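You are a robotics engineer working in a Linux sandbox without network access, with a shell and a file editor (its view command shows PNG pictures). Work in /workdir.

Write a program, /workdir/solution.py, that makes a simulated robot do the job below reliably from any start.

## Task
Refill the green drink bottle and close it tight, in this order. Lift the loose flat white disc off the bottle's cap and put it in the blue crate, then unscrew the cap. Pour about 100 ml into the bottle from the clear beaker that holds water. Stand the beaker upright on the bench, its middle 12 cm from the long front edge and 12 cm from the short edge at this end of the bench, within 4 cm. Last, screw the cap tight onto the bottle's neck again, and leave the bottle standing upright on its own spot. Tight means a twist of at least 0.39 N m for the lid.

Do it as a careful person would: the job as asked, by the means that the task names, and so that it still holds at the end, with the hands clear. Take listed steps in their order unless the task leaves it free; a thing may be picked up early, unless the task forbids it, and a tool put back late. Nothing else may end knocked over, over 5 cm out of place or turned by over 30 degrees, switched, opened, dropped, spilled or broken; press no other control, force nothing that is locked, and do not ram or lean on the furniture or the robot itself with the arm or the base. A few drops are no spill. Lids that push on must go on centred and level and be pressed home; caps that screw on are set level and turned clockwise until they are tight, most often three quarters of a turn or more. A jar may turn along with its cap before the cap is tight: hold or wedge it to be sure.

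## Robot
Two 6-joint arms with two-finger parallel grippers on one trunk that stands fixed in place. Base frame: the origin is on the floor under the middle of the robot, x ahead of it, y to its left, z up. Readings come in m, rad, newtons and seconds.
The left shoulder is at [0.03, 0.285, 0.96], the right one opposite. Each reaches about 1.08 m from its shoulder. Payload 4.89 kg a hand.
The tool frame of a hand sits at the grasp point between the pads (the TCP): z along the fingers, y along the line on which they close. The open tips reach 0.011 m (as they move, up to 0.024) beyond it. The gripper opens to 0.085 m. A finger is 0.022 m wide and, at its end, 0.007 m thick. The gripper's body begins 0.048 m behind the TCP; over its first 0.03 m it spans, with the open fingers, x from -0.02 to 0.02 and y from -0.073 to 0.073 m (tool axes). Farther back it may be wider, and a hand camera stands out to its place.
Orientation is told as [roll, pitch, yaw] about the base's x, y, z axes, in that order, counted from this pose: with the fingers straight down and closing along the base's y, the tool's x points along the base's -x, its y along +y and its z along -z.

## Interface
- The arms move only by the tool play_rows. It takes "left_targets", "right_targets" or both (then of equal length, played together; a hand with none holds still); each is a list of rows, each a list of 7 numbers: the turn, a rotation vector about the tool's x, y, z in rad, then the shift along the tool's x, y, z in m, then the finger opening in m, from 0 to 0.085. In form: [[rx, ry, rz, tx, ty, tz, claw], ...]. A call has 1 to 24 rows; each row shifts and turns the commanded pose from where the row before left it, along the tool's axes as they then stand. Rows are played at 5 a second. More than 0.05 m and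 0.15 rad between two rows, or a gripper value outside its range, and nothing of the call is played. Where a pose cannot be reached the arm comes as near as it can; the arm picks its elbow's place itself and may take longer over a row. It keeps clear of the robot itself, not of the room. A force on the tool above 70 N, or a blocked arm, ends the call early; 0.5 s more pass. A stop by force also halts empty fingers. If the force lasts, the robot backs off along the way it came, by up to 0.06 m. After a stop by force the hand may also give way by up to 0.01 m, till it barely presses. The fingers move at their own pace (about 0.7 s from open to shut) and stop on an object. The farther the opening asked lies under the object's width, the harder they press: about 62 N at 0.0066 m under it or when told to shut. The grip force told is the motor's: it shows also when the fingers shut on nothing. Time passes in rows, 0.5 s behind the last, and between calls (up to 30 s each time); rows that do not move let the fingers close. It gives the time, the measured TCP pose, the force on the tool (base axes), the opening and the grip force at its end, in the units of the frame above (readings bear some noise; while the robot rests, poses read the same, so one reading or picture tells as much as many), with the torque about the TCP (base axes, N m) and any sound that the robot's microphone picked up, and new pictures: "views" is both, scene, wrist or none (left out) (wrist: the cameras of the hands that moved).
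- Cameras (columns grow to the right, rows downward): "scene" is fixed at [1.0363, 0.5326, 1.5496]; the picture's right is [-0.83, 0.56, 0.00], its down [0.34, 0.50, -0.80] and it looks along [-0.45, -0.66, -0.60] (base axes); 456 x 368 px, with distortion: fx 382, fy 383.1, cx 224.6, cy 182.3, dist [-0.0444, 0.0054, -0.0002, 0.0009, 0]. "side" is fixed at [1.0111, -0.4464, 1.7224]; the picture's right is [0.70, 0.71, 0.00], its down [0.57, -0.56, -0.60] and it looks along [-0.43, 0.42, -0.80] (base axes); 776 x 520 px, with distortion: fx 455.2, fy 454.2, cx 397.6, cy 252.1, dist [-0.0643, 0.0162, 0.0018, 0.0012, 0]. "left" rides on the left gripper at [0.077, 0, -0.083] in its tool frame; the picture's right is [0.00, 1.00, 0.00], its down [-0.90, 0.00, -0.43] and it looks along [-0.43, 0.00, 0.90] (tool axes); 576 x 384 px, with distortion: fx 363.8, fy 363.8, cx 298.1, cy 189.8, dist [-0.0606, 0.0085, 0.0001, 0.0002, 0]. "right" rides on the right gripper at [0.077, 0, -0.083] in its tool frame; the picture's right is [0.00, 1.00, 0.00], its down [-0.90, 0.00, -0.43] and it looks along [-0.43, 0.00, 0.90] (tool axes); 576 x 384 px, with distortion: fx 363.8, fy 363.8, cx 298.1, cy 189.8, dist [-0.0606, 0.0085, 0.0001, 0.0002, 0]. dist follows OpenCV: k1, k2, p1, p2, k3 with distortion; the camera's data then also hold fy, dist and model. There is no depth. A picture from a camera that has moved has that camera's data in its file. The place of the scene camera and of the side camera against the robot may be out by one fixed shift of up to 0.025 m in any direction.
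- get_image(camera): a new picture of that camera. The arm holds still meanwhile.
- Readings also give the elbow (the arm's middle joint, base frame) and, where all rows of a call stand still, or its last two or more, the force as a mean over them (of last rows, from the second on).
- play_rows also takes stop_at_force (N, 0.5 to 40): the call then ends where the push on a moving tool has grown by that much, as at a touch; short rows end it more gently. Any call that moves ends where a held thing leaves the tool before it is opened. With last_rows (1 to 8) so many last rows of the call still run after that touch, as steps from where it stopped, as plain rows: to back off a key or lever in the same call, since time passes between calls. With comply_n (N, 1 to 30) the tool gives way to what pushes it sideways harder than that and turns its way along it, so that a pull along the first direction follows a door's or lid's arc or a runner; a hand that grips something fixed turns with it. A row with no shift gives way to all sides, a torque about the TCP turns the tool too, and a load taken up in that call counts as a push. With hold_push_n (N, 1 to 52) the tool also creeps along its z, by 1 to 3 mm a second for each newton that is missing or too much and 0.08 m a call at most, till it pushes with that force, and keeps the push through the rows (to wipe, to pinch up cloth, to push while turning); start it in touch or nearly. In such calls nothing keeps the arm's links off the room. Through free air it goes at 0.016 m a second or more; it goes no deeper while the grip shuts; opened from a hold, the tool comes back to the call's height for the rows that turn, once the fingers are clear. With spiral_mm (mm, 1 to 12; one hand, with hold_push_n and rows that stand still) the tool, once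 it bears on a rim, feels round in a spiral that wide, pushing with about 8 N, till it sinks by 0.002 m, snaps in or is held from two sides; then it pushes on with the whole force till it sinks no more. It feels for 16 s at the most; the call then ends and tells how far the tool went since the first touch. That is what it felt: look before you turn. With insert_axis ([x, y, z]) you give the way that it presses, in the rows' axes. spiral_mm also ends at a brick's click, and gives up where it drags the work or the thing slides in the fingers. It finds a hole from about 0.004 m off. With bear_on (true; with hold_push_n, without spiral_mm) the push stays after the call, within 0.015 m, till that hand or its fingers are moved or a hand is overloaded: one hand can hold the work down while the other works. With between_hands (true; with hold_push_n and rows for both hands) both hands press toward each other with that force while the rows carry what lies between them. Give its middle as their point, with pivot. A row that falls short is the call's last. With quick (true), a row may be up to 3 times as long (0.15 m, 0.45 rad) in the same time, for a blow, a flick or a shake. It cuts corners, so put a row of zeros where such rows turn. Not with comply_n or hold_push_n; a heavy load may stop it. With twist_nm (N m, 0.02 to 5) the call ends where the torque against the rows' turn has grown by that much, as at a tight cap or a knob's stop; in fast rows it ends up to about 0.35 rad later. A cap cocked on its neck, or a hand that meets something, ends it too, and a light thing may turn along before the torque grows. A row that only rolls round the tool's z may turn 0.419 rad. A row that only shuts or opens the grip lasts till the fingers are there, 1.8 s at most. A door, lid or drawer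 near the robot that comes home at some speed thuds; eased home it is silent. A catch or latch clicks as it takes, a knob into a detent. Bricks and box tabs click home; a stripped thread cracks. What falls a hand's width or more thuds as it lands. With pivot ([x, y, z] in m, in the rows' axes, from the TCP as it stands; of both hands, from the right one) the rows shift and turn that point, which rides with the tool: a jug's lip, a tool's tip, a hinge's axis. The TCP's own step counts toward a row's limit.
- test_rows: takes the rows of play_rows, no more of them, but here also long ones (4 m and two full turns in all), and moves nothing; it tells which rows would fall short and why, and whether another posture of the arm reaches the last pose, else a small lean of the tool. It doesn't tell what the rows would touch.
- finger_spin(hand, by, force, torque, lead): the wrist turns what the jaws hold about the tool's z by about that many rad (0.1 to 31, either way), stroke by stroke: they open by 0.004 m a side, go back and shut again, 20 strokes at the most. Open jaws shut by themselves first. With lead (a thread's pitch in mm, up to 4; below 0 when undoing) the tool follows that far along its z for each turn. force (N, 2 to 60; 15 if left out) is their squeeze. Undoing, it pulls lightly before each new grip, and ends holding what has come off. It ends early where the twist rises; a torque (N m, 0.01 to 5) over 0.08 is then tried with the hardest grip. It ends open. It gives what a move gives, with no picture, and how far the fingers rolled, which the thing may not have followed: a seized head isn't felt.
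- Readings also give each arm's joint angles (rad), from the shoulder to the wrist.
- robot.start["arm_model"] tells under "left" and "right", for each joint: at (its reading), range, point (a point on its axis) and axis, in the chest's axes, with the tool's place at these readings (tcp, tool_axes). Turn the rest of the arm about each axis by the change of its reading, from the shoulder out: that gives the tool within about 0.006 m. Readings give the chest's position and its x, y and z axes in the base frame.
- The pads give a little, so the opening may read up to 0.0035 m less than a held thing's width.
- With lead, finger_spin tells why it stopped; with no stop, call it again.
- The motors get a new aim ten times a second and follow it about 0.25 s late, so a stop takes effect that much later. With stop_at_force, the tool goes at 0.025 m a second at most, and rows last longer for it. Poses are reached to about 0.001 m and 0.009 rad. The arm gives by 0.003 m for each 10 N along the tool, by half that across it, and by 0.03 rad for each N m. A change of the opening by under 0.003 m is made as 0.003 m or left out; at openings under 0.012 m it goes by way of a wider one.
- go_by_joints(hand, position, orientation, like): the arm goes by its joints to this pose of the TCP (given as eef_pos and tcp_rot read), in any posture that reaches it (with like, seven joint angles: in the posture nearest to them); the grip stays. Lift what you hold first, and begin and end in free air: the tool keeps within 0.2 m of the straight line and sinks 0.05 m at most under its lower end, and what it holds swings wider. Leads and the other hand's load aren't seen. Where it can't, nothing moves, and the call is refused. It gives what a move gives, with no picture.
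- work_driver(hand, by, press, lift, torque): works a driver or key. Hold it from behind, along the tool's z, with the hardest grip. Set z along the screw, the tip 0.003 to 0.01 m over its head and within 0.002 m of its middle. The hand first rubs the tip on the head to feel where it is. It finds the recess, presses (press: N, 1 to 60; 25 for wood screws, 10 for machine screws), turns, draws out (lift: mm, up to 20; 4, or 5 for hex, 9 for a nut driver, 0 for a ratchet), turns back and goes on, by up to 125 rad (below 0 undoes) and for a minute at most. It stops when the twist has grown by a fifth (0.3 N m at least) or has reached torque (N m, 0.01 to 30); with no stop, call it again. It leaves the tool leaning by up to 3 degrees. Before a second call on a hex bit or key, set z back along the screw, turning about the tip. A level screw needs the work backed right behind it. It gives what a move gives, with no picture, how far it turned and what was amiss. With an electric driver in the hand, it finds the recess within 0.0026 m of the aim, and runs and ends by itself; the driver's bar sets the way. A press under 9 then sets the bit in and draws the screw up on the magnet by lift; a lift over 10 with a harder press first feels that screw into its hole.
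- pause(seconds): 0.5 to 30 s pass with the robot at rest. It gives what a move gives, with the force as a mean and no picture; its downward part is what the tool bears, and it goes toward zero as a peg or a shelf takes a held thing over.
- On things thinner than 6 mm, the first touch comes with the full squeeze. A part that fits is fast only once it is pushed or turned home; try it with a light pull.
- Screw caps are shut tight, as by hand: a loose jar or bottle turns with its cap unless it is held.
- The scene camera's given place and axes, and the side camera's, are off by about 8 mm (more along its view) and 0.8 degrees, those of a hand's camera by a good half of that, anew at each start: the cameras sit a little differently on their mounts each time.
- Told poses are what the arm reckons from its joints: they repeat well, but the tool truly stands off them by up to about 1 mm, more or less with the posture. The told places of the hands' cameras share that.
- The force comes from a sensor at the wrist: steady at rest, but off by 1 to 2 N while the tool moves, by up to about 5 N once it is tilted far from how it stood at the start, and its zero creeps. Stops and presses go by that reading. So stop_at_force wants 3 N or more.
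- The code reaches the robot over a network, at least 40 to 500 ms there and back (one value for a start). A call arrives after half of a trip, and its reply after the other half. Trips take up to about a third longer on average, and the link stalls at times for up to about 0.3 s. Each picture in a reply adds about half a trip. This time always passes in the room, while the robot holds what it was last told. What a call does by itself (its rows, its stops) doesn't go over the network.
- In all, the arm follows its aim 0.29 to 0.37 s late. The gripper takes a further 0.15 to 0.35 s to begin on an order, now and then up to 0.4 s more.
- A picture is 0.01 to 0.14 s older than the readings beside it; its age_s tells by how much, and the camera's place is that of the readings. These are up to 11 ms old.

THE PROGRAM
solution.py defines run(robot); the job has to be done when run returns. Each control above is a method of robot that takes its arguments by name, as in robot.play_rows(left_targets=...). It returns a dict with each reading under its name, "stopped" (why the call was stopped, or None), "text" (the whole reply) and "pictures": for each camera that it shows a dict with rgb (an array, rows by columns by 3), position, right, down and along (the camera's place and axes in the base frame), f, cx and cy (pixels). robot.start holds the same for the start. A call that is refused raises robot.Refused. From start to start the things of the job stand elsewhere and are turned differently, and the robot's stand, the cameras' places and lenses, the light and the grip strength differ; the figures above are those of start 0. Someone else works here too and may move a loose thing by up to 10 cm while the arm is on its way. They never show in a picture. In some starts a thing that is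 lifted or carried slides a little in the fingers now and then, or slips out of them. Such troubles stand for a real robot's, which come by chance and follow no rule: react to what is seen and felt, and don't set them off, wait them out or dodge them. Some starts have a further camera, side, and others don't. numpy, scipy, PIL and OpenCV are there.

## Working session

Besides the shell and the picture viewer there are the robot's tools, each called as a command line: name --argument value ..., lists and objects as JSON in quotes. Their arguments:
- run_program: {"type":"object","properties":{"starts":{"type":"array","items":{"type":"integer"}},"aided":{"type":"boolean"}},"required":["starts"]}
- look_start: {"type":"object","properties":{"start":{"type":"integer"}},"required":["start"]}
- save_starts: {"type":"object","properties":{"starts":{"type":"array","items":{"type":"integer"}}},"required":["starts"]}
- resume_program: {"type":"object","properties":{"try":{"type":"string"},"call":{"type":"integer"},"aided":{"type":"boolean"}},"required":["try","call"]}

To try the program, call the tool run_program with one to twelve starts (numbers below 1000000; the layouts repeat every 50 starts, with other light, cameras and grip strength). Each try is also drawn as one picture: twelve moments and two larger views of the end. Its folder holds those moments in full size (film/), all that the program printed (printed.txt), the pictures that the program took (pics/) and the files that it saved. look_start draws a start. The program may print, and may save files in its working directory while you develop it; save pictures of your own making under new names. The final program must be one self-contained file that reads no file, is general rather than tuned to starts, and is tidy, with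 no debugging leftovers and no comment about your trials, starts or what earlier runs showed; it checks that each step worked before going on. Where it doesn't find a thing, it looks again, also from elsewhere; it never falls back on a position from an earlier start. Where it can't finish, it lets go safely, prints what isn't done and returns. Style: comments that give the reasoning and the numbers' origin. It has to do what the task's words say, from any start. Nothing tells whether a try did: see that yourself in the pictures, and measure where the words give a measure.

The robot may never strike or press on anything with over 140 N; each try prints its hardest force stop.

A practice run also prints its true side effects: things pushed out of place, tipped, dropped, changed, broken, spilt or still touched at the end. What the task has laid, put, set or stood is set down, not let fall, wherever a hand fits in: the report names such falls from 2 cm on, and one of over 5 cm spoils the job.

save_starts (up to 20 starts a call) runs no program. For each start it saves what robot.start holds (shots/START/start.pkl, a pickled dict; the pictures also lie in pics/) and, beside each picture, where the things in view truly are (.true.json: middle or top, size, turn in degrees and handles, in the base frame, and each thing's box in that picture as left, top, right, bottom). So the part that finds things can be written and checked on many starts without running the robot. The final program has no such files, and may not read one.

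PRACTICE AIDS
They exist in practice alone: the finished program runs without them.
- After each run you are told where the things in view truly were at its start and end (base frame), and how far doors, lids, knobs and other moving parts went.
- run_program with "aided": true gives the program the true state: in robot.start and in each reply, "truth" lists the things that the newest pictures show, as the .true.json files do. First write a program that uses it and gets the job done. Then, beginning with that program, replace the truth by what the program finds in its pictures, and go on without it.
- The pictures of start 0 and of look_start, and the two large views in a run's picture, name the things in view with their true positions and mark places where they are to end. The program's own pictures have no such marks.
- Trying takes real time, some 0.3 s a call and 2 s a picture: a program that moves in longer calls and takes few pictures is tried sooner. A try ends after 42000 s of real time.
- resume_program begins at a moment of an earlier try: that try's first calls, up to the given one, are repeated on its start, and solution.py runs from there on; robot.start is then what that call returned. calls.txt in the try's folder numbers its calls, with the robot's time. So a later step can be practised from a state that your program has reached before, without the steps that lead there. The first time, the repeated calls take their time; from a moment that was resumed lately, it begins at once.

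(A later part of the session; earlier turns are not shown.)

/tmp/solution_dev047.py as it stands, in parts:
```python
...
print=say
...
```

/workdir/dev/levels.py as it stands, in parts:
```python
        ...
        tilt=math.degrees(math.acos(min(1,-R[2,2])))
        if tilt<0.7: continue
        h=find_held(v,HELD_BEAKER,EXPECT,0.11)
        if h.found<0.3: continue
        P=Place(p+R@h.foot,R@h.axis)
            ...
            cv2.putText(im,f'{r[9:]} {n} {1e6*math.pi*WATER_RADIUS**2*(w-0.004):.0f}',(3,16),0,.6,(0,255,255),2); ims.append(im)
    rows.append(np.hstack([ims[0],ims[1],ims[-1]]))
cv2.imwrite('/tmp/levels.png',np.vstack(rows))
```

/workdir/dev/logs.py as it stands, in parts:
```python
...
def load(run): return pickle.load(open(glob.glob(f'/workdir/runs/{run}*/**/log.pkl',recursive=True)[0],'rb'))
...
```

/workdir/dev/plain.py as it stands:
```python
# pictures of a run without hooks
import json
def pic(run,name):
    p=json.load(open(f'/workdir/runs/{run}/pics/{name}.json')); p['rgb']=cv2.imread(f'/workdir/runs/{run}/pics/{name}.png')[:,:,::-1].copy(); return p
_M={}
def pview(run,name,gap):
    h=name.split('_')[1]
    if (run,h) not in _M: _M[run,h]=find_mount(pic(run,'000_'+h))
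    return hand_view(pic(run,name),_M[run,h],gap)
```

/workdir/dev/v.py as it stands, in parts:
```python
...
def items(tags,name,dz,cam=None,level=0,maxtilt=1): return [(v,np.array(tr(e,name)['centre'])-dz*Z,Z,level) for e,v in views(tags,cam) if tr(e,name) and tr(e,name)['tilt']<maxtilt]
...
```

run_program --starts '[716,710,726,705,725,709,735,721,733,703,706,732]'

```text
start 716: the program ran to its end; ended at 379 s after 212 calls; force stops 0; side effects: none; picture: runs/064_start716/film.png
truly, at the start (base frame, m): plastic lid middle [0.86, -0.015, 1.014], turned -90.0 degrees; sample crate middle [0.618, 0.01, 0.83], turned -84.0 degrees; drink bottle middle [0.86, -0.015, 0.892], turned -35.0 degrees; beaker middle [0.657, 0.313, 0.841], turned 168.0 degrees; lab bench middle [0.927, -1.515, 0.39], turned -90.0 degrees
truly, at the end (base frame, m): plastic lid middle [0.56, 0.029, 0.789], turned -21.0 degrees; sample crate middle [0.618, 0.01, 0.83], turned -84.0 degrees; drink bottle middle [0.861, -0.015, 0.892], turned -40.0 degrees; beaker middle [0.571, 0.248, 0.841], turned 168.0 degrees; lab bench middle [0.927, -1.515, 0.39], turned -90.0 degrees; lid middle [0.861, -0.015, 1.0], turned -35.0 degrees; sample bag middle [0.697, -0.024, 0.836], turned 6.0 degrees; sample bag middle [0.706, 0.0, 0.842], turned 6.0 degrees; sample bag middle [0.699, 0.011, 0.837], turned 6.0 degrees; sample bag middle [0.691, 0.034, 0.845], turned 6.0 degrees; sample bag middle [0.702, 0.048, 0.841], turned 6.0 degrees; sample bag middle [0.693, 0.07, 0.848], turned 6.0 degrees; sample bag middle [0.686, 0.084, 0.845], turned 6.0 degrees; silica gel packet middle [0.804, -0.312, 0.783], turned -84.0 degrees; test order form middle [0.724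, -0.36, 0.78], its own corners [[0.693, -0.464, 0.78], [0.812, -0.423, 0.78], [0.754, -0.257, 0.78], [0.636, -0.297, 0.78]], 100% lying open; lid middle [1.002, -0.197, 0.86], turned -90.0 degrees
truly, parts that move: left gas strut turns from -40 (shut) to 25 (open) degrees: -0 at the start, -0 to -0 on the way, -0 at the end; left strut rod slides from -10 (shut) to 135 (open) mm: 0.2 at the start, 0.2 to 0.2 on the way, 0.2 at the end

start 710: the program ran to its end; ended at 402 s after 198 calls; force stops 0; side effects: none; picture: runs/064_start710/film.png
truly, at the start (base frame, m): plastic lid middle [0.91, -0.064, 1.014], turned -90.0 degrees; sample crate middle [0.641, -0.089, 0.83], turned -86.0 degrees; drink bottle middle [0.91, -0.064, 0.892], turned -35.0 degrees; beaker middle [0.583, 0.119, 0.841], turned -98.0 degrees; lab bench middle [0.977, -1.565, 0.39], turned -90.0 degrees
truly, at the end (base frame, m): plastic lid middle [0.578, -0.061, 0.789], turned -23.0 degrees; sample crate middle [0.641, -0.089, 0.83], turned -86.0 degrees; drink bottle middle [0.91, -0.065, 0.892], turned -39.0 degrees; beaker middle [0.619, 0.196, 0.841], turned -90.0 degrees; lab bench middle [0.977, -1.565, 0.39], turned -90.0 degrees; lid middle [0.91, -0.065, 1.0], turned -1.0 degrees; sample bag middle [0.729, -0.102, 0.842], turned 4.0 degrees; sample bag middle [0.719, -0.125, 0.836], turned 4.0 degrees; sample bag middle [0.722, -0.09, 0.837], turned 4.0 degrees; sample bag middle [0.715, -0.067, 0.845], turned 4.0 degrees; sample bag middle [0.726, -0.053, 0.841], turned 4.0 degrees; sample bag middle [0.719, -0.031, 0.848], turned 4.0 degrees; sample bag middle [0.712, -0.018, 0.845], turned 4.0 degrees; silica gel packet middle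 [0.854, -0.362, 0.783], turned -84.0 degrees; test order form middle [0.774, -0.41, 0.78], its own corners [[0.744, -0.514, 0.78], [0.862, -0.473, 0.78], [0.804, -0.306, 0.78], [0.686, -0.347, 0.78]], 100% lying open; lid middle [1.052, -0.247, 0.86], turned -90.0 degrees

start 726: the program ran to its end; ended at 345 s after 194 calls; force stops 0; side effects: none; picture: runs/064_start726/film.png
truly, at the start (base frame, m): plastic lid middle [0.91, -0.065, 1.014], turned -90.0 degrees; sample crate middle [0.661, -0.074, 0.83], turned 86.0 degrees; drink bottle middle [0.91, -0.065, 0.892], turned -35.0 degrees; beaker middle [0.684, 0.254, 0.841], turned 117.0 degrees; lab bench middle [0.977, -1.565, 0.39], turned -90.0 degrees
truly, at the end (base frame, m): plastic lid middle [0.72, -0.049, 0.789], turned -27.0 degrees; sample crate middle [0.661, -0.074, 0.83], turned 86.0 degrees; drink bottle middle [0.915, -0.061, 0.892], turned -37.0 degrees; beaker middle [0.621, 0.197, 0.841], turned 117.0 degrees; lab bench middle [0.977, -1.565, 0.39], turned -90.0 degrees; lid middle [0.915, -0.061, 1.0], turned -10.0 degrees; sample bag middle [0.582, -0.135, 0.845], turned 176.0 degrees; sample bag middle [0.577, -0.121, 0.848], turned 176.0 degrees; sample bag middle [0.585, -0.085, 0.845], turned 176.0 degrees; sample bag middle [0.572, -0.098, 0.841], turned 176.0 degrees; sample bag middle [0.581, -0.062, 0.837], turned 176.0 degrees; sample bag middle [0.576, -0.049, 0.842], turned 176.0 degrees; sample bag middle [0.589, -0.027, 0.836], turned 176.0 degrees; silica gel packet middle [0.854, -0.362, 0.783], turned -84.0 degrees; test order form middle [0.774, -0.41, 0.78], its own corners [[0.743, -0.514, 0.78], [0.862, -0.473, 0.78], [0.804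, -0.307, 0.78], [0.686, -0.347, 0.78]], 100% lying open; lid middle [1.052, -0.247, 0.86], turned -90.0 degrees

start 705: the program ran to its end; ended at 377 s after 202 calls; force stops 0; side effects: none; picture: runs/064_start705/film.png
truly, at the start (base frame, m): plastic lid middle [0.91, -0.065, 1.014], turned -90.0 degrees; sample crate middle [0.623, -0.151, 0.83], turned -84.0 degrees; drink bottle middle [0.91, -0.065, 0.892], turned -35.0 degrees; beaker middle [0.832, 0.248, 0.841], turned -136.0 degrees; lab bench middle [0.977, -1.565, 0.39], turned -90.0 degrees; sample bag middle [0.696, -0.127, 0.845], turned 6.0 degrees; sample bag middle [0.69, -0.077, 0.845], turned 6.0 degrees
truly, at the end (base frame, m): plastic lid middle [0.558, -0.128, 0.789], turned -18.0 degrees; sample crate middle [0.623, -0.151, 0.83], turned -84.0 degrees; drink bottle middle [0.911, -0.065, 0.892], turned -40.0 degrees; beaker middle [0.62, 0.197, 0.841], turned -139.0 degrees; lab bench middle [0.977, -1.565, 0.39], turned -90.0 degrees; lid middle [0.911, -0.065, 1.0], turned -10.0 degrees; sample bag middle [0.711, -0.16, 0.842], turned 6.0 degrees; sample bag middle [0.696, -0.127, 0.845], turned 6.0 degrees; sample bag middle [0.704, -0.149, 0.837], turned 6.0 degrees; sample bag middle [0.702, -0.184, 0.836], turned 6.0 degrees; sample bag middle [0.706, -0.112, 0.841], turned 6.0 degrees; sample bag middle [0.698, -0.09, 0.848], turned 6.0 degrees; sample bag middle [0.69, -0.077, 0.845], turned 6.0 degrees; silica gel packet middle [0.854, -0.362, 0.783], turned -84.0 degrees; test order form middle [0.774, -0.41, 0.78], its own corners [[0.743, -0.514, 0.78], [0.862, -0.473, 0.78], [0.804, -0.307, 0.78], [0.686, -0.347, 0.78]], 100% lying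 open; lid middle [1.052, -0.247, 0.86], turned -90.0 degrees

start 725: the program ran to its end; ended at 330 s after 195 calls; force stops 0; side effects: none; picture: runs/064_start725/film.png
truly, at the start (base frame, m): plastic lid middle [0.86, -0.015, 1.014], turned -90.0 degrees; sample crate middle [0.577, -0.122, 0.83], turned -97.0 degrees; drink bottle middle [0.86, -0.015, 0.892], turned -35.0 degrees; beaker middle [0.634, 0.326, 0.841], turned -169.0 degrees; lab bench middle [0.927, -1.515, 0.39], turned -90.0 degrees
truly, at the end (base frame, m): plastic lid middle [0.519, -0.083, 0.789], turned -34.0 degrees; sample crate middle [0.577, -0.122, 0.83], turned -97.0 degrees; drink bottle middle [0.859, -0.014, 0.892], turned -38.0 degrees; beaker middle [0.569, 0.246, 0.841], turned -166.0 degrees; lab bench middle [0.927, -1.515, 0.39], turned -90.0 degrees; lid middle [0.859, -0.014, 1.0], turned -8.0 degrees; sample bag middle [0.653, -0.115, 0.845], turned -7.0 degrees; sample bag middle [0.664, -0.08, 0.848], turned -7.0 degrees; sample bag middle [0.661, -0.151, 0.842], turned -7.0 degrees; sample bag middle [0.667, -0.103, 0.841], turned -7.0 degrees; sample bag middle [0.657, -0.139, 0.837], turned -7.0 degrees; sample bag middle [0.66, -0.065, 0.845], turned -7.0 degrees; sample bag middle [0.646, -0.172, 0.836], turned -7.0 degrees; silica gel packet middle [0.804, -0.312, 0.783], turned -84.0 degrees; test order form middle [0.724, -0.36, 0.78], its own corners [[0.693, -0.464, 0.78], [0.812, -0.423, 0.78], [0.754, -0.257, 0.78], [0.636, -0.297, 0.78]], 100% lying open; lid middle [1.002, -0.197, 0.86], turned -90.0 degrees
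truly, parts that move: left gas strut turns from -40 (shut) to 25 (open) degrees: -0 at the start, -0 to -0 on the way, -0 at the end; left strut rod slides from -10 (shut) to 135 (open) mm: 0.2 at the start, 0.2 to 0.2 on the way, 0.2 at the end

start 709: the program ran to its end; ended at 348 s after 203 calls; force stops 0; side effects: none; picture: runs/064_start709/film.png
truly, at the start (base frame, m): plastic lid middle [0.91, -0.114, 1.014], turned -90.0 degrees; sample crate middle [0.671, -0.221, 0.83], turned -99.0 degrees; drink bottle middle [0.91, -0.114, 0.892], turned -35.0 degrees; beaker middle [0.623, -0.007, 0.841], turned -180.0 degrees; lab bench middle [0.977, -1.615, 0.39], turned -90.0 degrees
truly, at the end (base frame, m): plastic lid middle [0.62, -0.183, 0.789], turned -34.0 degrees; sample crate middle [0.671, -0.221, 0.83], turned -99.0 degrees; drink bottle middle [0.91, -0.114, 0.892], turned -40.0 degrees; beaker middle [0.618, 0.146, 0.841], turned 174.0 degrees; lab bench middle [0.977, -1.615, 0.39], turned -90.0 degrees; lid middle [0.91, -0.114, 1.0], turned -4.0 degrees; sample bag middle [0.759, -0.182, 0.848], turned -9.0 degrees; sample bag middle [0.746, -0.221, 0.842], turned -9.0 degrees; sample bag middle [0.761, -0.206, 0.84], turned -9.0 degrees; sample bag middle [0.753, -0.262, 0.839], turned -9.0 degrees; sample bag middle [0.756, -0.167, 0.845], turned -9.0 degrees; sample bag middle [0.748, -0.248, 0.834], turned -9.0 degrees; sample bag middle [0.737, -0.284, 0.833], turned -9.0 degrees; silica gel packet middle [0.854, -0.412, 0.783], turned -84.0 degrees; test order form middle [0.774, -0.46, 0.78], its own corners [[0.744, -0.564, 0.78], [0.862, -0.523, 0.78], [0.804, -0.356, 0.78], [0.686, -0.397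, 0.78]], 100% lying open; lid middle [1.052, -0.297, 0.86], turned -90.0 degrees

start 735: the program ran to its end; ended at 428 s after 193 calls; force stops 0; side effects: none; picture: runs/064_start735/film.png
truly, at the start (base frame, m): plastic lid middle [0.91, -0.114, 1.014], turned -90.0 degrees; sample crate middle [0.659, -0.208, 0.83], turned -105.0 degrees; drink bottle middle [0.91, -0.114, 0.892], turned -35.0 degrees; beaker middle [0.766, 0.029, 0.841], turned -168.0 degrees; lab bench middle [0.977, -1.615, 0.39], turned -90.0 degrees
truly, at the end (base frame, m): plastic lid middle [0.611, -0.164, 0.789], turned -40.0 degrees; sample crate middle [0.659, -0.208, 0.83], turned -105.0 degrees; drink bottle middle [0.909, -0.113, 0.892], turned -38.0 degrees; beaker middle [0.619, 0.149, 0.841], turned -156.0 degrees; lab bench middle [0.977, -1.615, 0.39], turned -90.0 degrees; lid middle [0.909, -0.113, 1.0], turned -127.0 degrees; sample bag middle [0.736, -0.211, 0.845], turned -15.0 degrees; sample bag middle [0.751, -0.178, 0.848], turned -15.0 degrees; sample bag middle [0.738, -0.248, 0.842], turned -15.0 degrees; sample bag middle [0.751, -0.201, 0.841], turned -15.0 degrees; sample bag middle [0.736, -0.235, 0.837], turned -15.0 degrees; sample bag middle [0.749, -0.163, 0.845], turned -15.0 degrees; sample bag middle [0.721, -0.267, 0.836], turned -15.0 degrees; silica gel packet middle [0.854, -0.412, 0.783], turned -84.0 degrees; test order form middle [0.774, -0.46, 0.78], its own corners [[0.744, -0.564, 0.78], [0.862, -0.523, 0.78], [0.804, -0.356, 0.78], [0.686, -0.397, 0.78]], 100% lying open; lid middle [1.052, -0.297, 0.86], turned -90.0 degrees

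start 721: the program ran to its end; ended at 356 s after 196 calls; force stops 0; side effects: none; picture: runs/064_start721/film.png
truly, at the start (base frame, m): plastic lid middle [0.96, -0.115, 1.014], turned -90.0 degrees; sample crate middle [0.74, -0.092, 0.83], turned 8.0 degrees; drink bottle middle [0.96, -0.115, 0.892], turned -35.0 degrees; beaker middle [0.749, 0.194, 0.841], turned -159.0 degrees; lab bench middle [1.027, -1.615, 0.39], turned -90.0 degrees
truly, at the end (base frame, m): plastic lid middle [0.777, -0.146, 0.789], turned -107.0 degrees; sample crate middle [0.74, -0.092, 0.83], turned 8.0 degrees; drink bottle middle [0.96, -0.114, 0.892], turned -38.0 degrees; beaker middle [0.668, 0.144, 0.841], turned -158.0 degrees; lab bench middle [1.027, -1.615, 0.39], turned -90.0 degrees; lid middle [0.96, -0.114, 1.0], turned -11.0 degrees; sample bag middle [0.714, -0.02, 0.845], turned 98.0 degrees; sample bag middle [0.771, -0.012, 0.836], turned 98.0 degrees; sample bag middle [0.736, -0.011, 0.837], turned 98.0 degrees; sample bag middle [0.747, -0.003, 0.842], turned 98.0 degrees; sample bag middle [0.677, -0.019, 0.848], turned 98.0 degrees; sample bag middle [0.664, -0.027, 0.845], turned 98.0 degrees; sample bag middle [0.699, -0.01, 0.841], turned 98.0 degrees; silica gel packet middle [0.904, -0.412, 0.783], turned -84.0 degrees; test order form middle [0.824, -0.46, 0.78], its own corners [[0.793, -0.564, 0.78], [0.912, -0.523, 0.78], [0.854, -0.357, 0.78], [0.736, -0.397, 0.78]], 100% lying open; lid middle [1.102, -0.297, 0.86], turned -90.0 degrees

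start 733: the program ran to its end; ended at 380 s after 206 calls; force stops 0; side effects: none; picture: runs/064_start733/film.png
truly, at the start (base frame, m): plastic lid middle [0.86, -0.064, 1.014], turned -90.0 degrees; sample crate middle [0.637, -0.172, 0.83], turned -97.0 degrees; drink bottle middle [0.86, -0.064, 0.892], turned -35.0 degrees; beaker middle [0.588, 0.036, 0.841], turned 176.0 degrees; lab bench middle [0.927, -1.565, 0.39], turned -90.0 degrees
truly, at the end (base frame, m): plastic lid middle [0.585, -0.139, 0.789], turned -32.0 degrees; sample crate middle [0.637, -0.172, 0.83], turned -97.0 degrees; drink bottle middle [0.861, -0.065, 0.892], turned -40.0 degrees; beaker middle [0.571, 0.197, 0.841], turned 169.0 degrees; lab bench middle [0.927, -1.565, 0.39], turned -90.0 degrees; lid middle [0.861, -0.065, 1.0], turned -4.0 degrees; sample bag middle [0.713, -0.167, 0.843], turned -7.0 degrees; sample bag middle [0.724, -0.129, 0.848], turned -7.0 degrees; sample bag middle [0.721, -0.205, 0.841], turned -7.0 degrees; sample bag middle [0.727, -0.153, 0.841], turned -7.0 degrees; sample bag middle [0.716, -0.192, 0.836], turned -7.0 degrees; sample bag middle [0.719, -0.115, 0.845], turned -7.0 degrees; sample bag middle [0.706, -0.227, 0.834], turned -7.0 degrees; silica gel packet middle [0.804, -0.362, 0.783], turned -84.0 degrees; test order form middle [0.724, -0.41, 0.78], its own corners [[0.694, -0.514, 0.78], [0.812, -0.473, 0.78], [0.754, -0.306, 0.78], [0.636, -0.347, 0.78]], 100% lying open; lid middle [1.002, -0.247, 0.86], turned -90.0 degrees

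start 703: the program ran to its end; ended at 415 s after 198 calls; force stops 0; side effects: none; picture: runs/064_start703/film.png
truly, at the start (base frame, m): plastic lid middle [0.91, -0.065, 1.014], turned -90.0 degrees; sample crate middle [0.628, -0.158, 0.83], turned -94.0 degrees; drink bottle middle [0.91, -0.065, 0.892], turned -35.0 degrees; beaker middle [0.6, 0.057, 0.841], turned -100.0 degrees; lab bench middle [0.977, -1.565, 0.39], turned -90.0 degrees
truly, at the end (base frame, m): plastic lid middle [0.57, -0.127, 0.789], turned -31.0 degrees; sample crate middle [0.628, -0.158, 0.83], turned -94.0 degrees; drink bottle middle [0.911, -0.066, 0.892], turned -37.0 degrees; beaker middle [0.618, 0.198, 0.841], turned -98.0 degrees; lab bench middle [0.977, -1.565, 0.39], turned -90.0 degrees; lid middle [0.911, -0.066, 1.0], turned -6.0 degrees; sample bag middle [0.713, -0.183, 0.842], turned -4.0 degrees; sample bag middle [0.704, -0.147, 0.845], turned -4.0 degrees; sample bag middle [0.713, -0.111, 0.848], turned -4.0 degrees; sample bag middle [0.717, -0.135, 0.841], turned -4.0 degrees; sample bag middle [0.708, -0.171, 0.837], turned -4.0 degrees; sample bag middle [0.7, -0.205, 0.836], turned -4.0 degrees; sample bag middle [0.708, -0.097, 0.845], turned -4.0 degrees; test order form middle [0.774, -0.41, 0.78], its own corners [[0.743, -0.514, 0.78], [0.862, -0.473, 0.78], [0.804, -0.307, 0.78], [0.686, -0.347, 0.78]], 100% lying open; lid middle [1.052, -0.247, 0.86], turned -90.0 degrees; monitor middle [1.134, -0.326, 1.035], turned -90.0 degrees

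start 706: the program ran to its end; ended at 356 s after 194 calls; force stops 0; side effects: none; picture: runs/064_start706/film.png
truly, at the start (base frame, m): plastic lid middle [0.86, -0.115, 1.014], turned -90.0 degrees; sample crate middle [0.617, -0.167, 0.83], turned -108.0 degrees; drink bottle middle [0.86, -0.115, 0.892], turned -35.0 degrees; beaker middle [0.609, 0.223, 0.841], turned 116.0 degrees; lab bench middle [0.927, -1.615, 0.39], turned -90.0 degrees
truly, at the end (base frame, m): plastic lid middle [0.57, -0.123, 0.789], turned -42.0 degrees; sample crate middle [0.617, -0.167, 0.83], turned -108.0 degrees; drink bottle middle [0.861, -0.115, 0.892], turned -37.0 degrees; beaker middle [0.571, 0.148, 0.841], turned 114.0 degrees; lab bench middle [0.927, -1.615, 0.39], turned -90.0 degrees; lid middle [0.861, -0.115, 1.0], turned -12.0 degrees; sample bag middle [0.694, -0.212, 0.842], turned -18.0 degrees; sample bag middle [0.693, -0.175, 0.845], turned -18.0 degrees; sample bag middle [0.692, -0.199, 0.837], turned -18.0 degrees; sample bag middle [0.675, -0.23, 0.836], turned -18.0 degrees; sample bag middle [0.709, -0.166, 0.841], turned -18.0 degrees; sample bag middle [0.71, -0.142, 0.848], turned -18.0 degrees; sample bag middle [0.709, -0.127, 0.845], turned -18.0 degrees; silica gel packet middle [0.804, -0.412, 0.783], turned -84.0 degrees; test order form middle [0.724, -0.46, 0.78], its own corners [[0.693, -0.564, 0.78], [0.812, -0.523, 0.78], [0.754, -0.357, 0.78], [0.636, -0.397, 0.78]], 100% lying open; lid middle [1.002, -0.297, 0.86], turned -90.0 degrees

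start 732: the program ran to its end; ended at 399 s after 197 calls; force stops 0; side effects: none; picture: runs/064_start732/film.png
truly, at the start (base frame, m): plastic lid middle [0.91, -0.115, 1.014], turned -90.0 degrees; sample crate middle [0.659, -0.109, 0.83], turned 93.0 degrees; drink bottle middle [0.91, -0.115, 0.892], turned -35.0 degrees; beaker middle [0.706, 0.099, 0.841], turned 14.0 degrees; lab bench middle [0.977, -1.615, 0.39], turned -90.0 degrees
truly, at the end (base frame, m): plastic lid middle [0.716, -0.075, 0.789], turned -20.0 degrees; sample crate middle [0.659, -0.109, 0.83], turned 93.0 degrees; drink bottle middle [0.911, -0.113, 0.892], turned -36.0 degrees; beaker middle [0.618, 0.147, 0.841], turned 14.0 degrees; lab bench middle [0.977, -1.615, 0.39], turned -90.0 degrees; lid middle [0.911, -0.113, 1.0], turned -10.0 degrees; sample bag middle [0.588, -0.18, 0.845], turned -177.0 degrees; sample bag middle [0.581, -0.166, 0.848], turned -177.0 degrees; sample bag middle [0.585, -0.13, 0.845], turned -177.0 degrees; sample bag middle [0.574, -0.144, 0.841], turned -177.0 degrees; sample bag middle [0.578, -0.107, 0.837], turned -177.0 degrees; sample bag middle [0.571, -0.095, 0.842], turned -177.0 degrees; sample bag middle [0.582, -0.072, 0.836], turned -177.0 degrees; silica gel packet middle [0.854, -0.412, 0.783], turned -84.0 degrees; test order form middle [0.774, -0.46, 0.78], its own corners [[0.743, -0.564, 0.78], [0.862, -0.523, 0.78], [0.804, -0.357, 0.78], [0.686, -0.397, 0.78]], 100% lying open; lid middle [1.052, -0.297, 0.86], turned -90.0 degrees
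```

```bash
cd /workdir && timeout 570 python3 dev/check.py 064
```

```text
064_start703 beaker ml [245, 143, 143, 143] gone 102 | printed: 
064_start705 beaker ml [242, 146, 147, 147, 148] gone 94 | printed: 
064_start706 beaker ml [329, 234, 233, 234] gone 95 | printed: 
064_start709 beaker ml [362, 247, 143, 142, 143] gone 219 | printed: 
064_start710 beaker ml [322, 222, 221, 221] gone 101 | printed: 
064_start716 beaker ml [248, 153, 153, 151] gone 97 | printed: 
064_start721 beaker ml [321, 216, 215, 215] gone 106 | printed: 
064_start725 beaker ml [68, 244, 149, 148, 148] gone -80 | printed: 
064_start726 beaker ml [267, 172, 171, 170] gone 97 | printed: 
064_start732 beaker ml [295, 196, 196, 196] gone 99 | printed: 
064_start733 beaker ml [319, 217, 218, 218] gone 101 | printed: 
064_start735 beaker ml [312, 211, 212, 212] gone 100 | printed: 
```

View /tmp/ends.png

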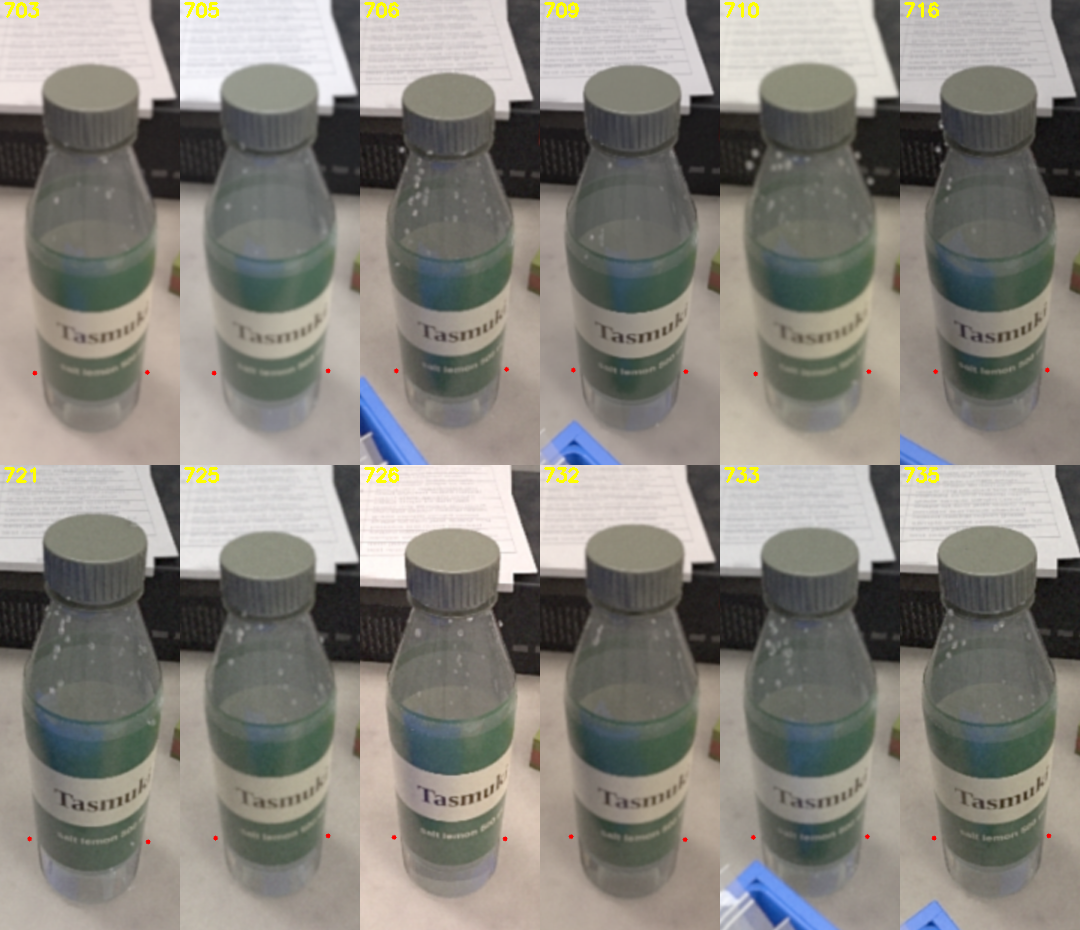

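```bash
cd /workdir && for s in 735 732 716; do echo "== $s"; tail -n 48 runs/064_start$s/calls.txt | awk '{printf "%s:%s(%.1f) ", $1, substr($4,1,4), $2-p; p=$2} END {print ""}'; done
python3 - <<'EOF'
import pickle,glob,os
# lid's true turn on the bottle at the end of earlier aided runs, with the twist at which the last stroke stopped
for d in sorted(glob.glob('/workdir/runs/0[2-6]*/log.pkl')):
    r=d.split('/')[-2]
    if r<'027': continue
    L=pickle.load(open(d,'rb'))
    def rel(T):
        b=[t for t in T if t['name']=='drink bottle']; l=[t for t in T if t['name']=='lid' and abs(t['size'][0]-.038)<.002]
        return (round((l[0]['yaw']-b[0]['yaw']+180)%360-180), round(1000*(l[0]['centre'][2]-b[0]['centre'][2]),1)) if b and l else None
    E=[rel(e['truth']) for e in L if e['tag'].startswith('stand_bottle')]; E=[e for e in E if e]
    S=[rel(e['truth']) for e in L if e['tag']=='pick_bottle']; S=[e for e in S if e]
    M=[l.split(' M ')[-1].split()[0] for l in open(d.replace('log.pkl','log.txt')) if "'twist_nm': 0.65" in l]
    if E: print(r[4:],S[:1],E[-1],M[-1:],end=' | ')
EOF
```

```text
== 735
146:play(319.4) 147:play(3.0) 148:play(2.9) 149:play(2.9) 150:play(3.7) 151:play(2.4) 152:play(1.3) 153:get_(0.5) 154:play(3.7) 155:get_(0.5) 156:play(1.9) 157:play(2.4) 158:play(4.0) 159:play(1.8) 160:play(1.6) 161:play(4.1) 162:play(2.1) 163:play(5.8) 164:play(1.9) 165:play(3.9) 166:play(2.1) 167:play(4.5) 168:play(1.8) 169:play(3.2) 170:play(2.2) 171:play(4.3) 172:play(1.8) 173:play(1.8) 174:play(3.6) 175:get_(0.4) 176:test(2.7) 177:play(4.3) 178:test(0.5) 179:play(2.1) 180:test(0.4) 181:play(1.8) 182:get_(0.5) 183:test(2.8) 184:test(0.5) 185:play(1.2) 186:play(1.3) 187:play(2.5) 188:play(1.8) 189:play(2.0) 190:play(2.4) 191:play(2.1) 192:get_(0.5) 193:play(2.7) 
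== 732
150:play(298.9) 151:play(2.8) 152:play(3.6) 153:play(2.4) 154:play(1.2) 155:get_(0.3) 156:play(3.8) 157:get_(0.3) 158:play(1.8) 159:play(1.1) 160:play(2.3) 161:play(3.8) 162:play(2.0) 163:play(1.4) 164:play(3.8) 165:play(1.8) 166:play(5.8) 167:play(1.8) 168:play(4.0) 169:play(2.0) 170:play(4.3) 171:play(1.8) 172:play(3.0) 173:play(2.0) 174:play(5.4) 175:play(1.8) 176:play(1.5) 177:play(3.4) 178:get_(0.3) 179:test(2.4) 180:play(4.2) 181:test(0.3) 182:play(2.0) 183:test(0.3) 184:play(1.6) 185:play(1.2) 186:get_(0.4) 187:test(2.3) 188:test(0.3) 189:play(1.2) 190:play(1.2) 191:play(2.3) 192:play(1.6) 193:play(1.8) 194:play(2.4) 195:play(2.0) 196:get_(0.3) 197:play(2.3) 
== 716
164:play(296.9) 165:get_(0.2) 166:play(1.5) 167:play(1.0) 168:get_(0.2) 169:play(1.5) 170:play(1.0) 171:play(2.1) 172:play(3.7) 173:play(1.6) 174:play(1.2) 175:play(3.6) 176:play(1.9) 177:play(5.6) 178:play(1.6) 179:play(3.8) 180:play(1.1) 181:play(2.0) 182:play(4.2) 183:play(1.6) 184:play(2.8) 185:play(1.9) 186:play(3.9) 187:play(1.7) 188:play(1.4) 189:play(3.2) 190:get_(0.2) 191:test(2.0) 192:play(3.5) 193:test(0.2) 194:play(1.8) 195:test(0.2) 196:play(1.4) 197:get_(0.1) 198:test(2.1) 199:test(0.2) 200:play(1.0) 201:get_(0.1) 202:test(2.1) 203:test(0.1) 204:play(1.0) 205:play(2.2) 206:play(1.7) 207:play(1.8) 208:play(2.2) 209:play(1.5) 210:get_(0.1) 211:play(2.2) 
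start22 [(0, 108.0)] (75, 108.0) [] | start27 [(0, 108.0)] (72, 108.0) [] | start24 [(0, 108.0)] (74, 108.0) [] | start25 [(0, 108.0)] (73, 108.0) [] | start26 [(0, 108.0)] (75, 108.0) [] | start28 [(0, 108.0)] (72, 108.0) [] | start29 [(0, 108.0)] (74, 108.0) [] | start30 [(0, 108.0)] (-52, 108.0) [] | start32 [(0, 108.0)] (-76, 108.0) [] | start36 [(0, 108.0)] (-136, 108.0) [] | start37 [(0, 108.0)] (74, 108.0) [] | start38 [(0, 108.0)] (74, 108.0) [] | start39 [(0, 108.0)] (76, 108.0) [] | start34 [(0, 108.0)] (30, 108.0) [] | start39 [(0, 108.0)] (42, 108.0) [] | start40 [(0, 108.0)] (34, 108.0) ['0.12'] | start42 [(0, 108.0)] (29, 108.0) ['-0.04'] | start45 [(0, 108.0)] (142, 108.0) ['0.24'] | start38 [(0, 108.0)] (16, 108.0) ['0.38'] | start20 [(0, 108.0)] (35, 108.0) ['0.25'] | start21 [(0, 108.0)] (28, 108.0) ['0.07'] | start24 [(0, 108.0)] (29, 108.0) ['0.21'] | start25 [(0, 108.0)] (29, 108.0) ['0.1'] | start28 [(0, 108.0)] (-151, 108.0) ['0.11'] | start43 [(0, 108.0)] (38, 108.0) ['0.12'] | start27 [(0, 108.0)] (54, 108.0) ['0.23'] | start29 [(0, 108.0)] (27, 108.0) ['0.32'] | start31 [(0, 108.0)] (14, 108.0) ['0.05'] | start37 [(0, 108.0)] (27, 108.0) ['0.08'] | start521 [(0, 108.0)] (32, 108.0) ['0.3'] | start533 [(0, 108.0)] (29, 108.0) ['0.07'] | 
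```

```bash
cd /workdir && sed -i 's/rows.append(np.hstack(\[ims\[0\],ims\[1\],ims\[-1\]\]))/rows.append(np.hstack(ims[:3]))/; s/if h.found<0.3: continue/if h.found<0.5: continue/; s/if tilt<0.7: continue/if not(0.7<tilt<16 and p[2]<0.945): continue/' dev/levels.py && python3 dev/levels.py 064_start709 064_start725
```

```text
064_start709 114_left tcp [ 0.65 -0.04  0.94] tool tilt 6.0 held foot [  7.3  28.5 117.5] axis [-0.07  0.1  -0.99] found 0.57 beaker tilt 4.0 ml 362Traceback (most recent call last):
  File "/workdir/dev/levels.py", line 18, in <module>
    print(r,n,'tcp',p.round(3),'tool tilt %.1f'%tilt,'held foot',(h.foot*1000).round(1),'axis',h.axis.round(3),'found %.2f'%h.found,'beaker tilt %.1f'%math.degrees(math.acos(P.axis[2])),'ml',w and round(1e6*math.pi*WATER_RADIUS**2*(w-0.004)),flush=True)
                                                                                                                                                                    ~~~~~~~~~^^^^^^^^^^^
ValueError: math domain error
```

View /tmp/levels.png

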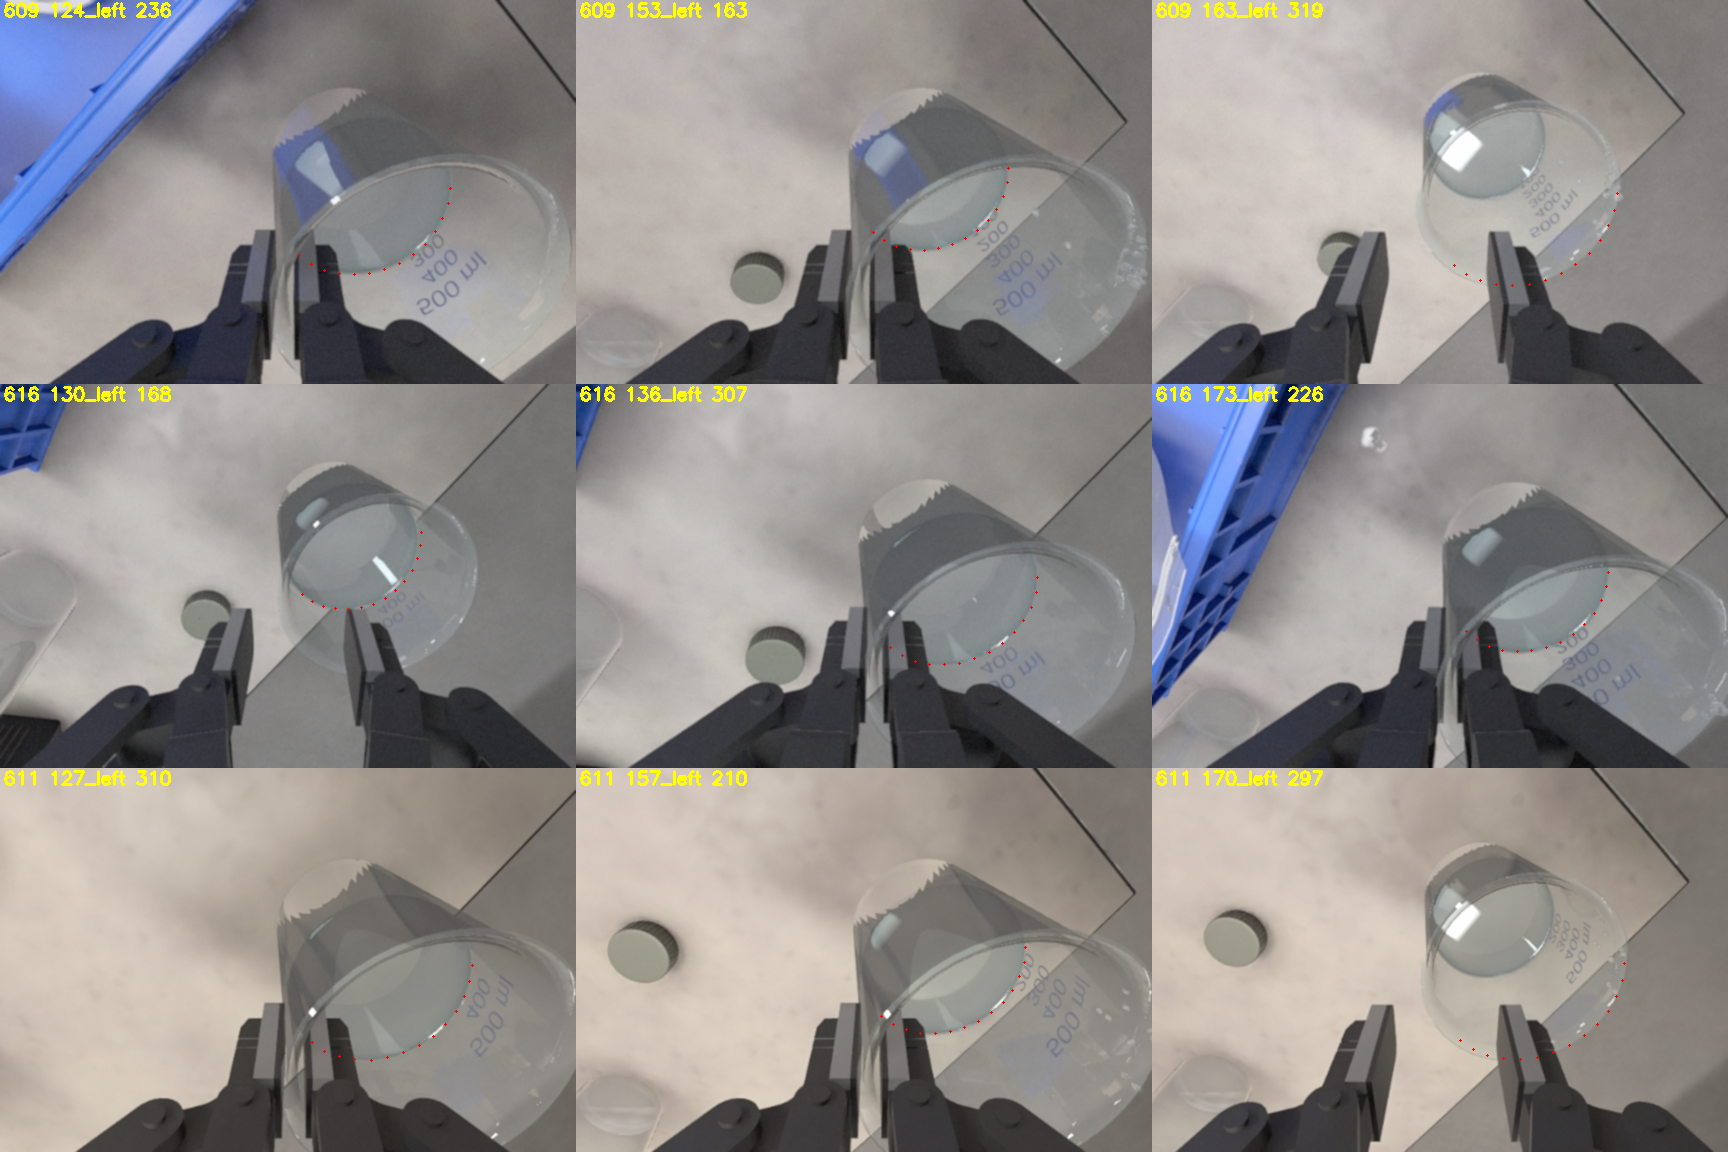

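```bash
cd /workdir && sed -i 's/math.acos(P.axis\[2\])/math.acos(min(1,P.axis[2]))/' dev/levels.py && rm /tmp/levels.png && python3 dev/levels.py 064_start709 064_start725; grep -n "acos" solution.py
```

```text
064_start709 114_left tcp [ 0.65 -0.04  0.94] tool tilt 6.0 held foot [  7.3  28.5 117.5] axis [-0.07  0.1  -0.99] found 0.57 beaker tilt 4.0 ml 362
064_start709 120_left tcp [ 0.65 -0.04  0.9 ] tool tilt 5.8 held foot [  0.6  29.3 119.6] axis [ 0.    0.1  -0.99] found 0.85 beaker tilt 0.0 ml 247
064_start709 158_left tcp [0.65 0.11 0.93] tool tilt 6.1 held foot [  0.4  29.7 119.4] axis [ 0.    0.1  -0.99] found 0.78 beaker tilt 0.6 ml 143
064_start709 159_left tcp [0.65 0.11 0.93] tool tilt 6.1 held foot [  0.4  29.6 119.3] axis [ 0.    0.1  -0.99] found 0.82 beaker tilt 0.7 ml 142
064_start709 162_left tcp [0.65 0.11 0.93] tool tilt 6.1 held foot [  0.5  29.6 119.3] axis [ 0.    0.1  -0.99] found 0.82 beaker tilt 0.7 ml 143
064_start725 119_left tcp [0.66 0.29 0.94] tool tilt 5.8 held foot [  1.9  27.5 130.2] axis [ 0.    0.11 -0.99] found 0.55 beaker tilt 0.3 ml 68
064_start725 125_left tcp [0.66 0.3  0.89] tool tilt 6.0 held foot [ -1.   29.6 118.3] axis [ 0.    0.1  -0.99] found 0.80 beaker tilt 0.4 ml 244
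064_start725 152_left tcp [0.59 0.22 0.93] tool tilt 5.7 held foot [ -0.7  29.5 118.1] axis [ 0.01  0.1  -0.99] found 0.83 beaker tilt 0.0 ml 149
064_start725 153_left tcp [0.59 0.22 0.93] tool tilt 5.7 held foot [ -0.6  29.5 118.1] axis [ 0.01  0.1  -0.99] found 0.80 beaker tilt 0.0 ml 148
064_start725 158_left tcp [0.59 0.22 0.93] tool tilt 5.5 held foot [ -0.6  29.5 118.1] axis [ 0.01  0.1  -0.99] found 0.84 beaker tilt 0.2 ml 148
725:        axes = turn(unit(np.cross(now, axis) + 1e-12) * math.acos(min(now @ axis, 1))) @ axes
```

View /tmp/levels.png

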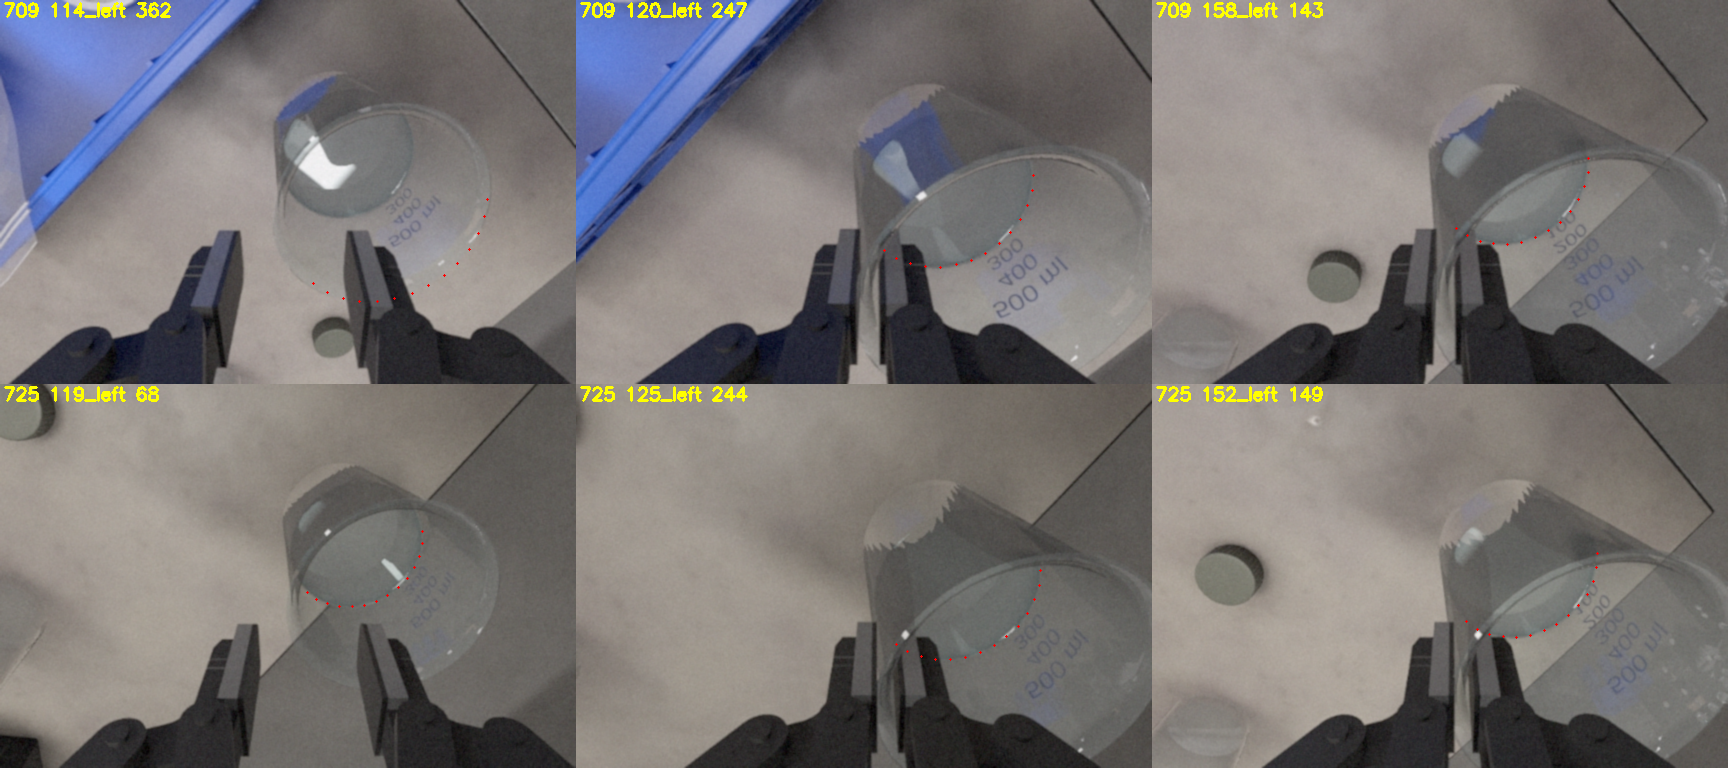

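```bash
cd /workdir && sed -n 88,135p runs/064_start725/calls.txt | tr '\n' ';'; echo; python3 - <<'EOF'
import json,glob,os,numpy as np
for f in sorted(glob.glob('/workdir/runs/064_start725/pics/*.json'))[4:]:
    j=json.load(open(f)); n=os.path.basename(f)
    if 100<int(n[:3])<165: print(n,np.round(j['position'],3),{k:v for k,v in j.items() if k in('clock','time','age_s')})
EOF
grep -n get_image runs/064_start725/calls.txt | awk '{print $1,$2}' | tr '\n' ';'
```

```text
88 151.8 s test_rows;89 154.3 s play_rows;90 156.5 s play_rows;91 156.6 s get_image;92 157.5 s test_rows;93 160.2 s play_rows;94 160.2 s get_image;95 162.1 s play_rows;96 162.1 s get_image;97 163.1 s play_rows;98 166.4 s play_rows;99 168.0 s play_rows;100 169.5 s play_rows;101 169.5 s get_image;102 170.3 s test_rows;103 173.3 s play_rows;104 177.3 s play_rows;105 180.0 s play_rows;106 180.0 s get_image;107 184.1 s play_rows;108 186.1 s play_rows;109 186.2 s get_image;110 189.5 s play_rows;111 192.0 s play_rows;112 192.8 s play_rows;113 192.9 s get_image;114 195.0 s play_rows;115 198.2 s play_rows;116 200.7 s play_rows;117 202.6 s play_rows;118 204.7 s play_rows;119 207.9 s play_rows;120 210.6 s play_rows;121 210.6 s test_rows;122 213.9 s play_rows;123 216.0 s play_rows;124 216.0 s get_image;125 217.0 s get_image;126 218.0 s test_rows;127 218.8 s play_rows;128 219.7 s play_rows;129 219.8 s get_image;130 221.5 s play_rows;131 222.3 s play_rows;132 224.4 s play_rows;133 225.9 s play_rows;134 227.5 s play_rows;135 229.4 s play_rows;
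105_left.json [0.631 0.089 0.946] {'age_s': 0.129}
114_left.json [0.474 0.141 1.295] {'age_s': 0.127}
117_left.json [0.606 0.239 1.108] {'age_s': 0.135}
119_left.json [0.607 0.238 1.027] {'age_s': 0.129}
125_left.json [0.607 0.24  0.977] {'age_s': 0.122}
131_left.json [ 0.601 -0.044  1.284] {'age_s': 0.107}
135_right.json [0.529 0.059 1.167] {'age_s': 0.112}
139_left.json [0.522 0.052 1.293] {'age_s': 0.113}
152_left.json [0.542 0.16  1.013] {'age_s': 0.138}
153_left.json [0.542 0.161 1.014] {'age_s': 0.126}
158_left.json [0.541 0.161 1.013] {'age_s': 0.116}
2:2 2.6;5:5 6.5;7:7 8.8;10:10 14.0;12:12 17.6;14:14 19.4;22:22 33.6;31:31 55.1;35:35 61.9;37:37 64.9;39:39 66.8;50:50 83.0;53:53 86.3;54:54 88.0;56:56 90.5;83:83 145.4;91:91 156.6;94:94 160.2;96:96 162.1;101:101 169.5;106:106 180.0;109:109 186.2;113:113 192.9;124:124 216.0;125:125 217.0;129:129 219.8;136:136 229.4;140:140 233.4;142:142 235.2;144:144 237.4;153:153 256.0;155:155 259.1;158:158 261.5;178:178 308.2;185:185 316.4;194:194 328.4;
```

```bash
cd /workdir && cmp solution.py dev/solution_064.py && cat > solution.py <<'EOF'
def run(robot):
    for _ in range(3):
        r = robot.pause(seconds=3)
        print(r["clock"], "L", r["left_eef_pos"], r["left_ft_force"], "R", r["right_eef_pos"], r["right_ft_force"])
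EOF
```

```text
(no output)
```

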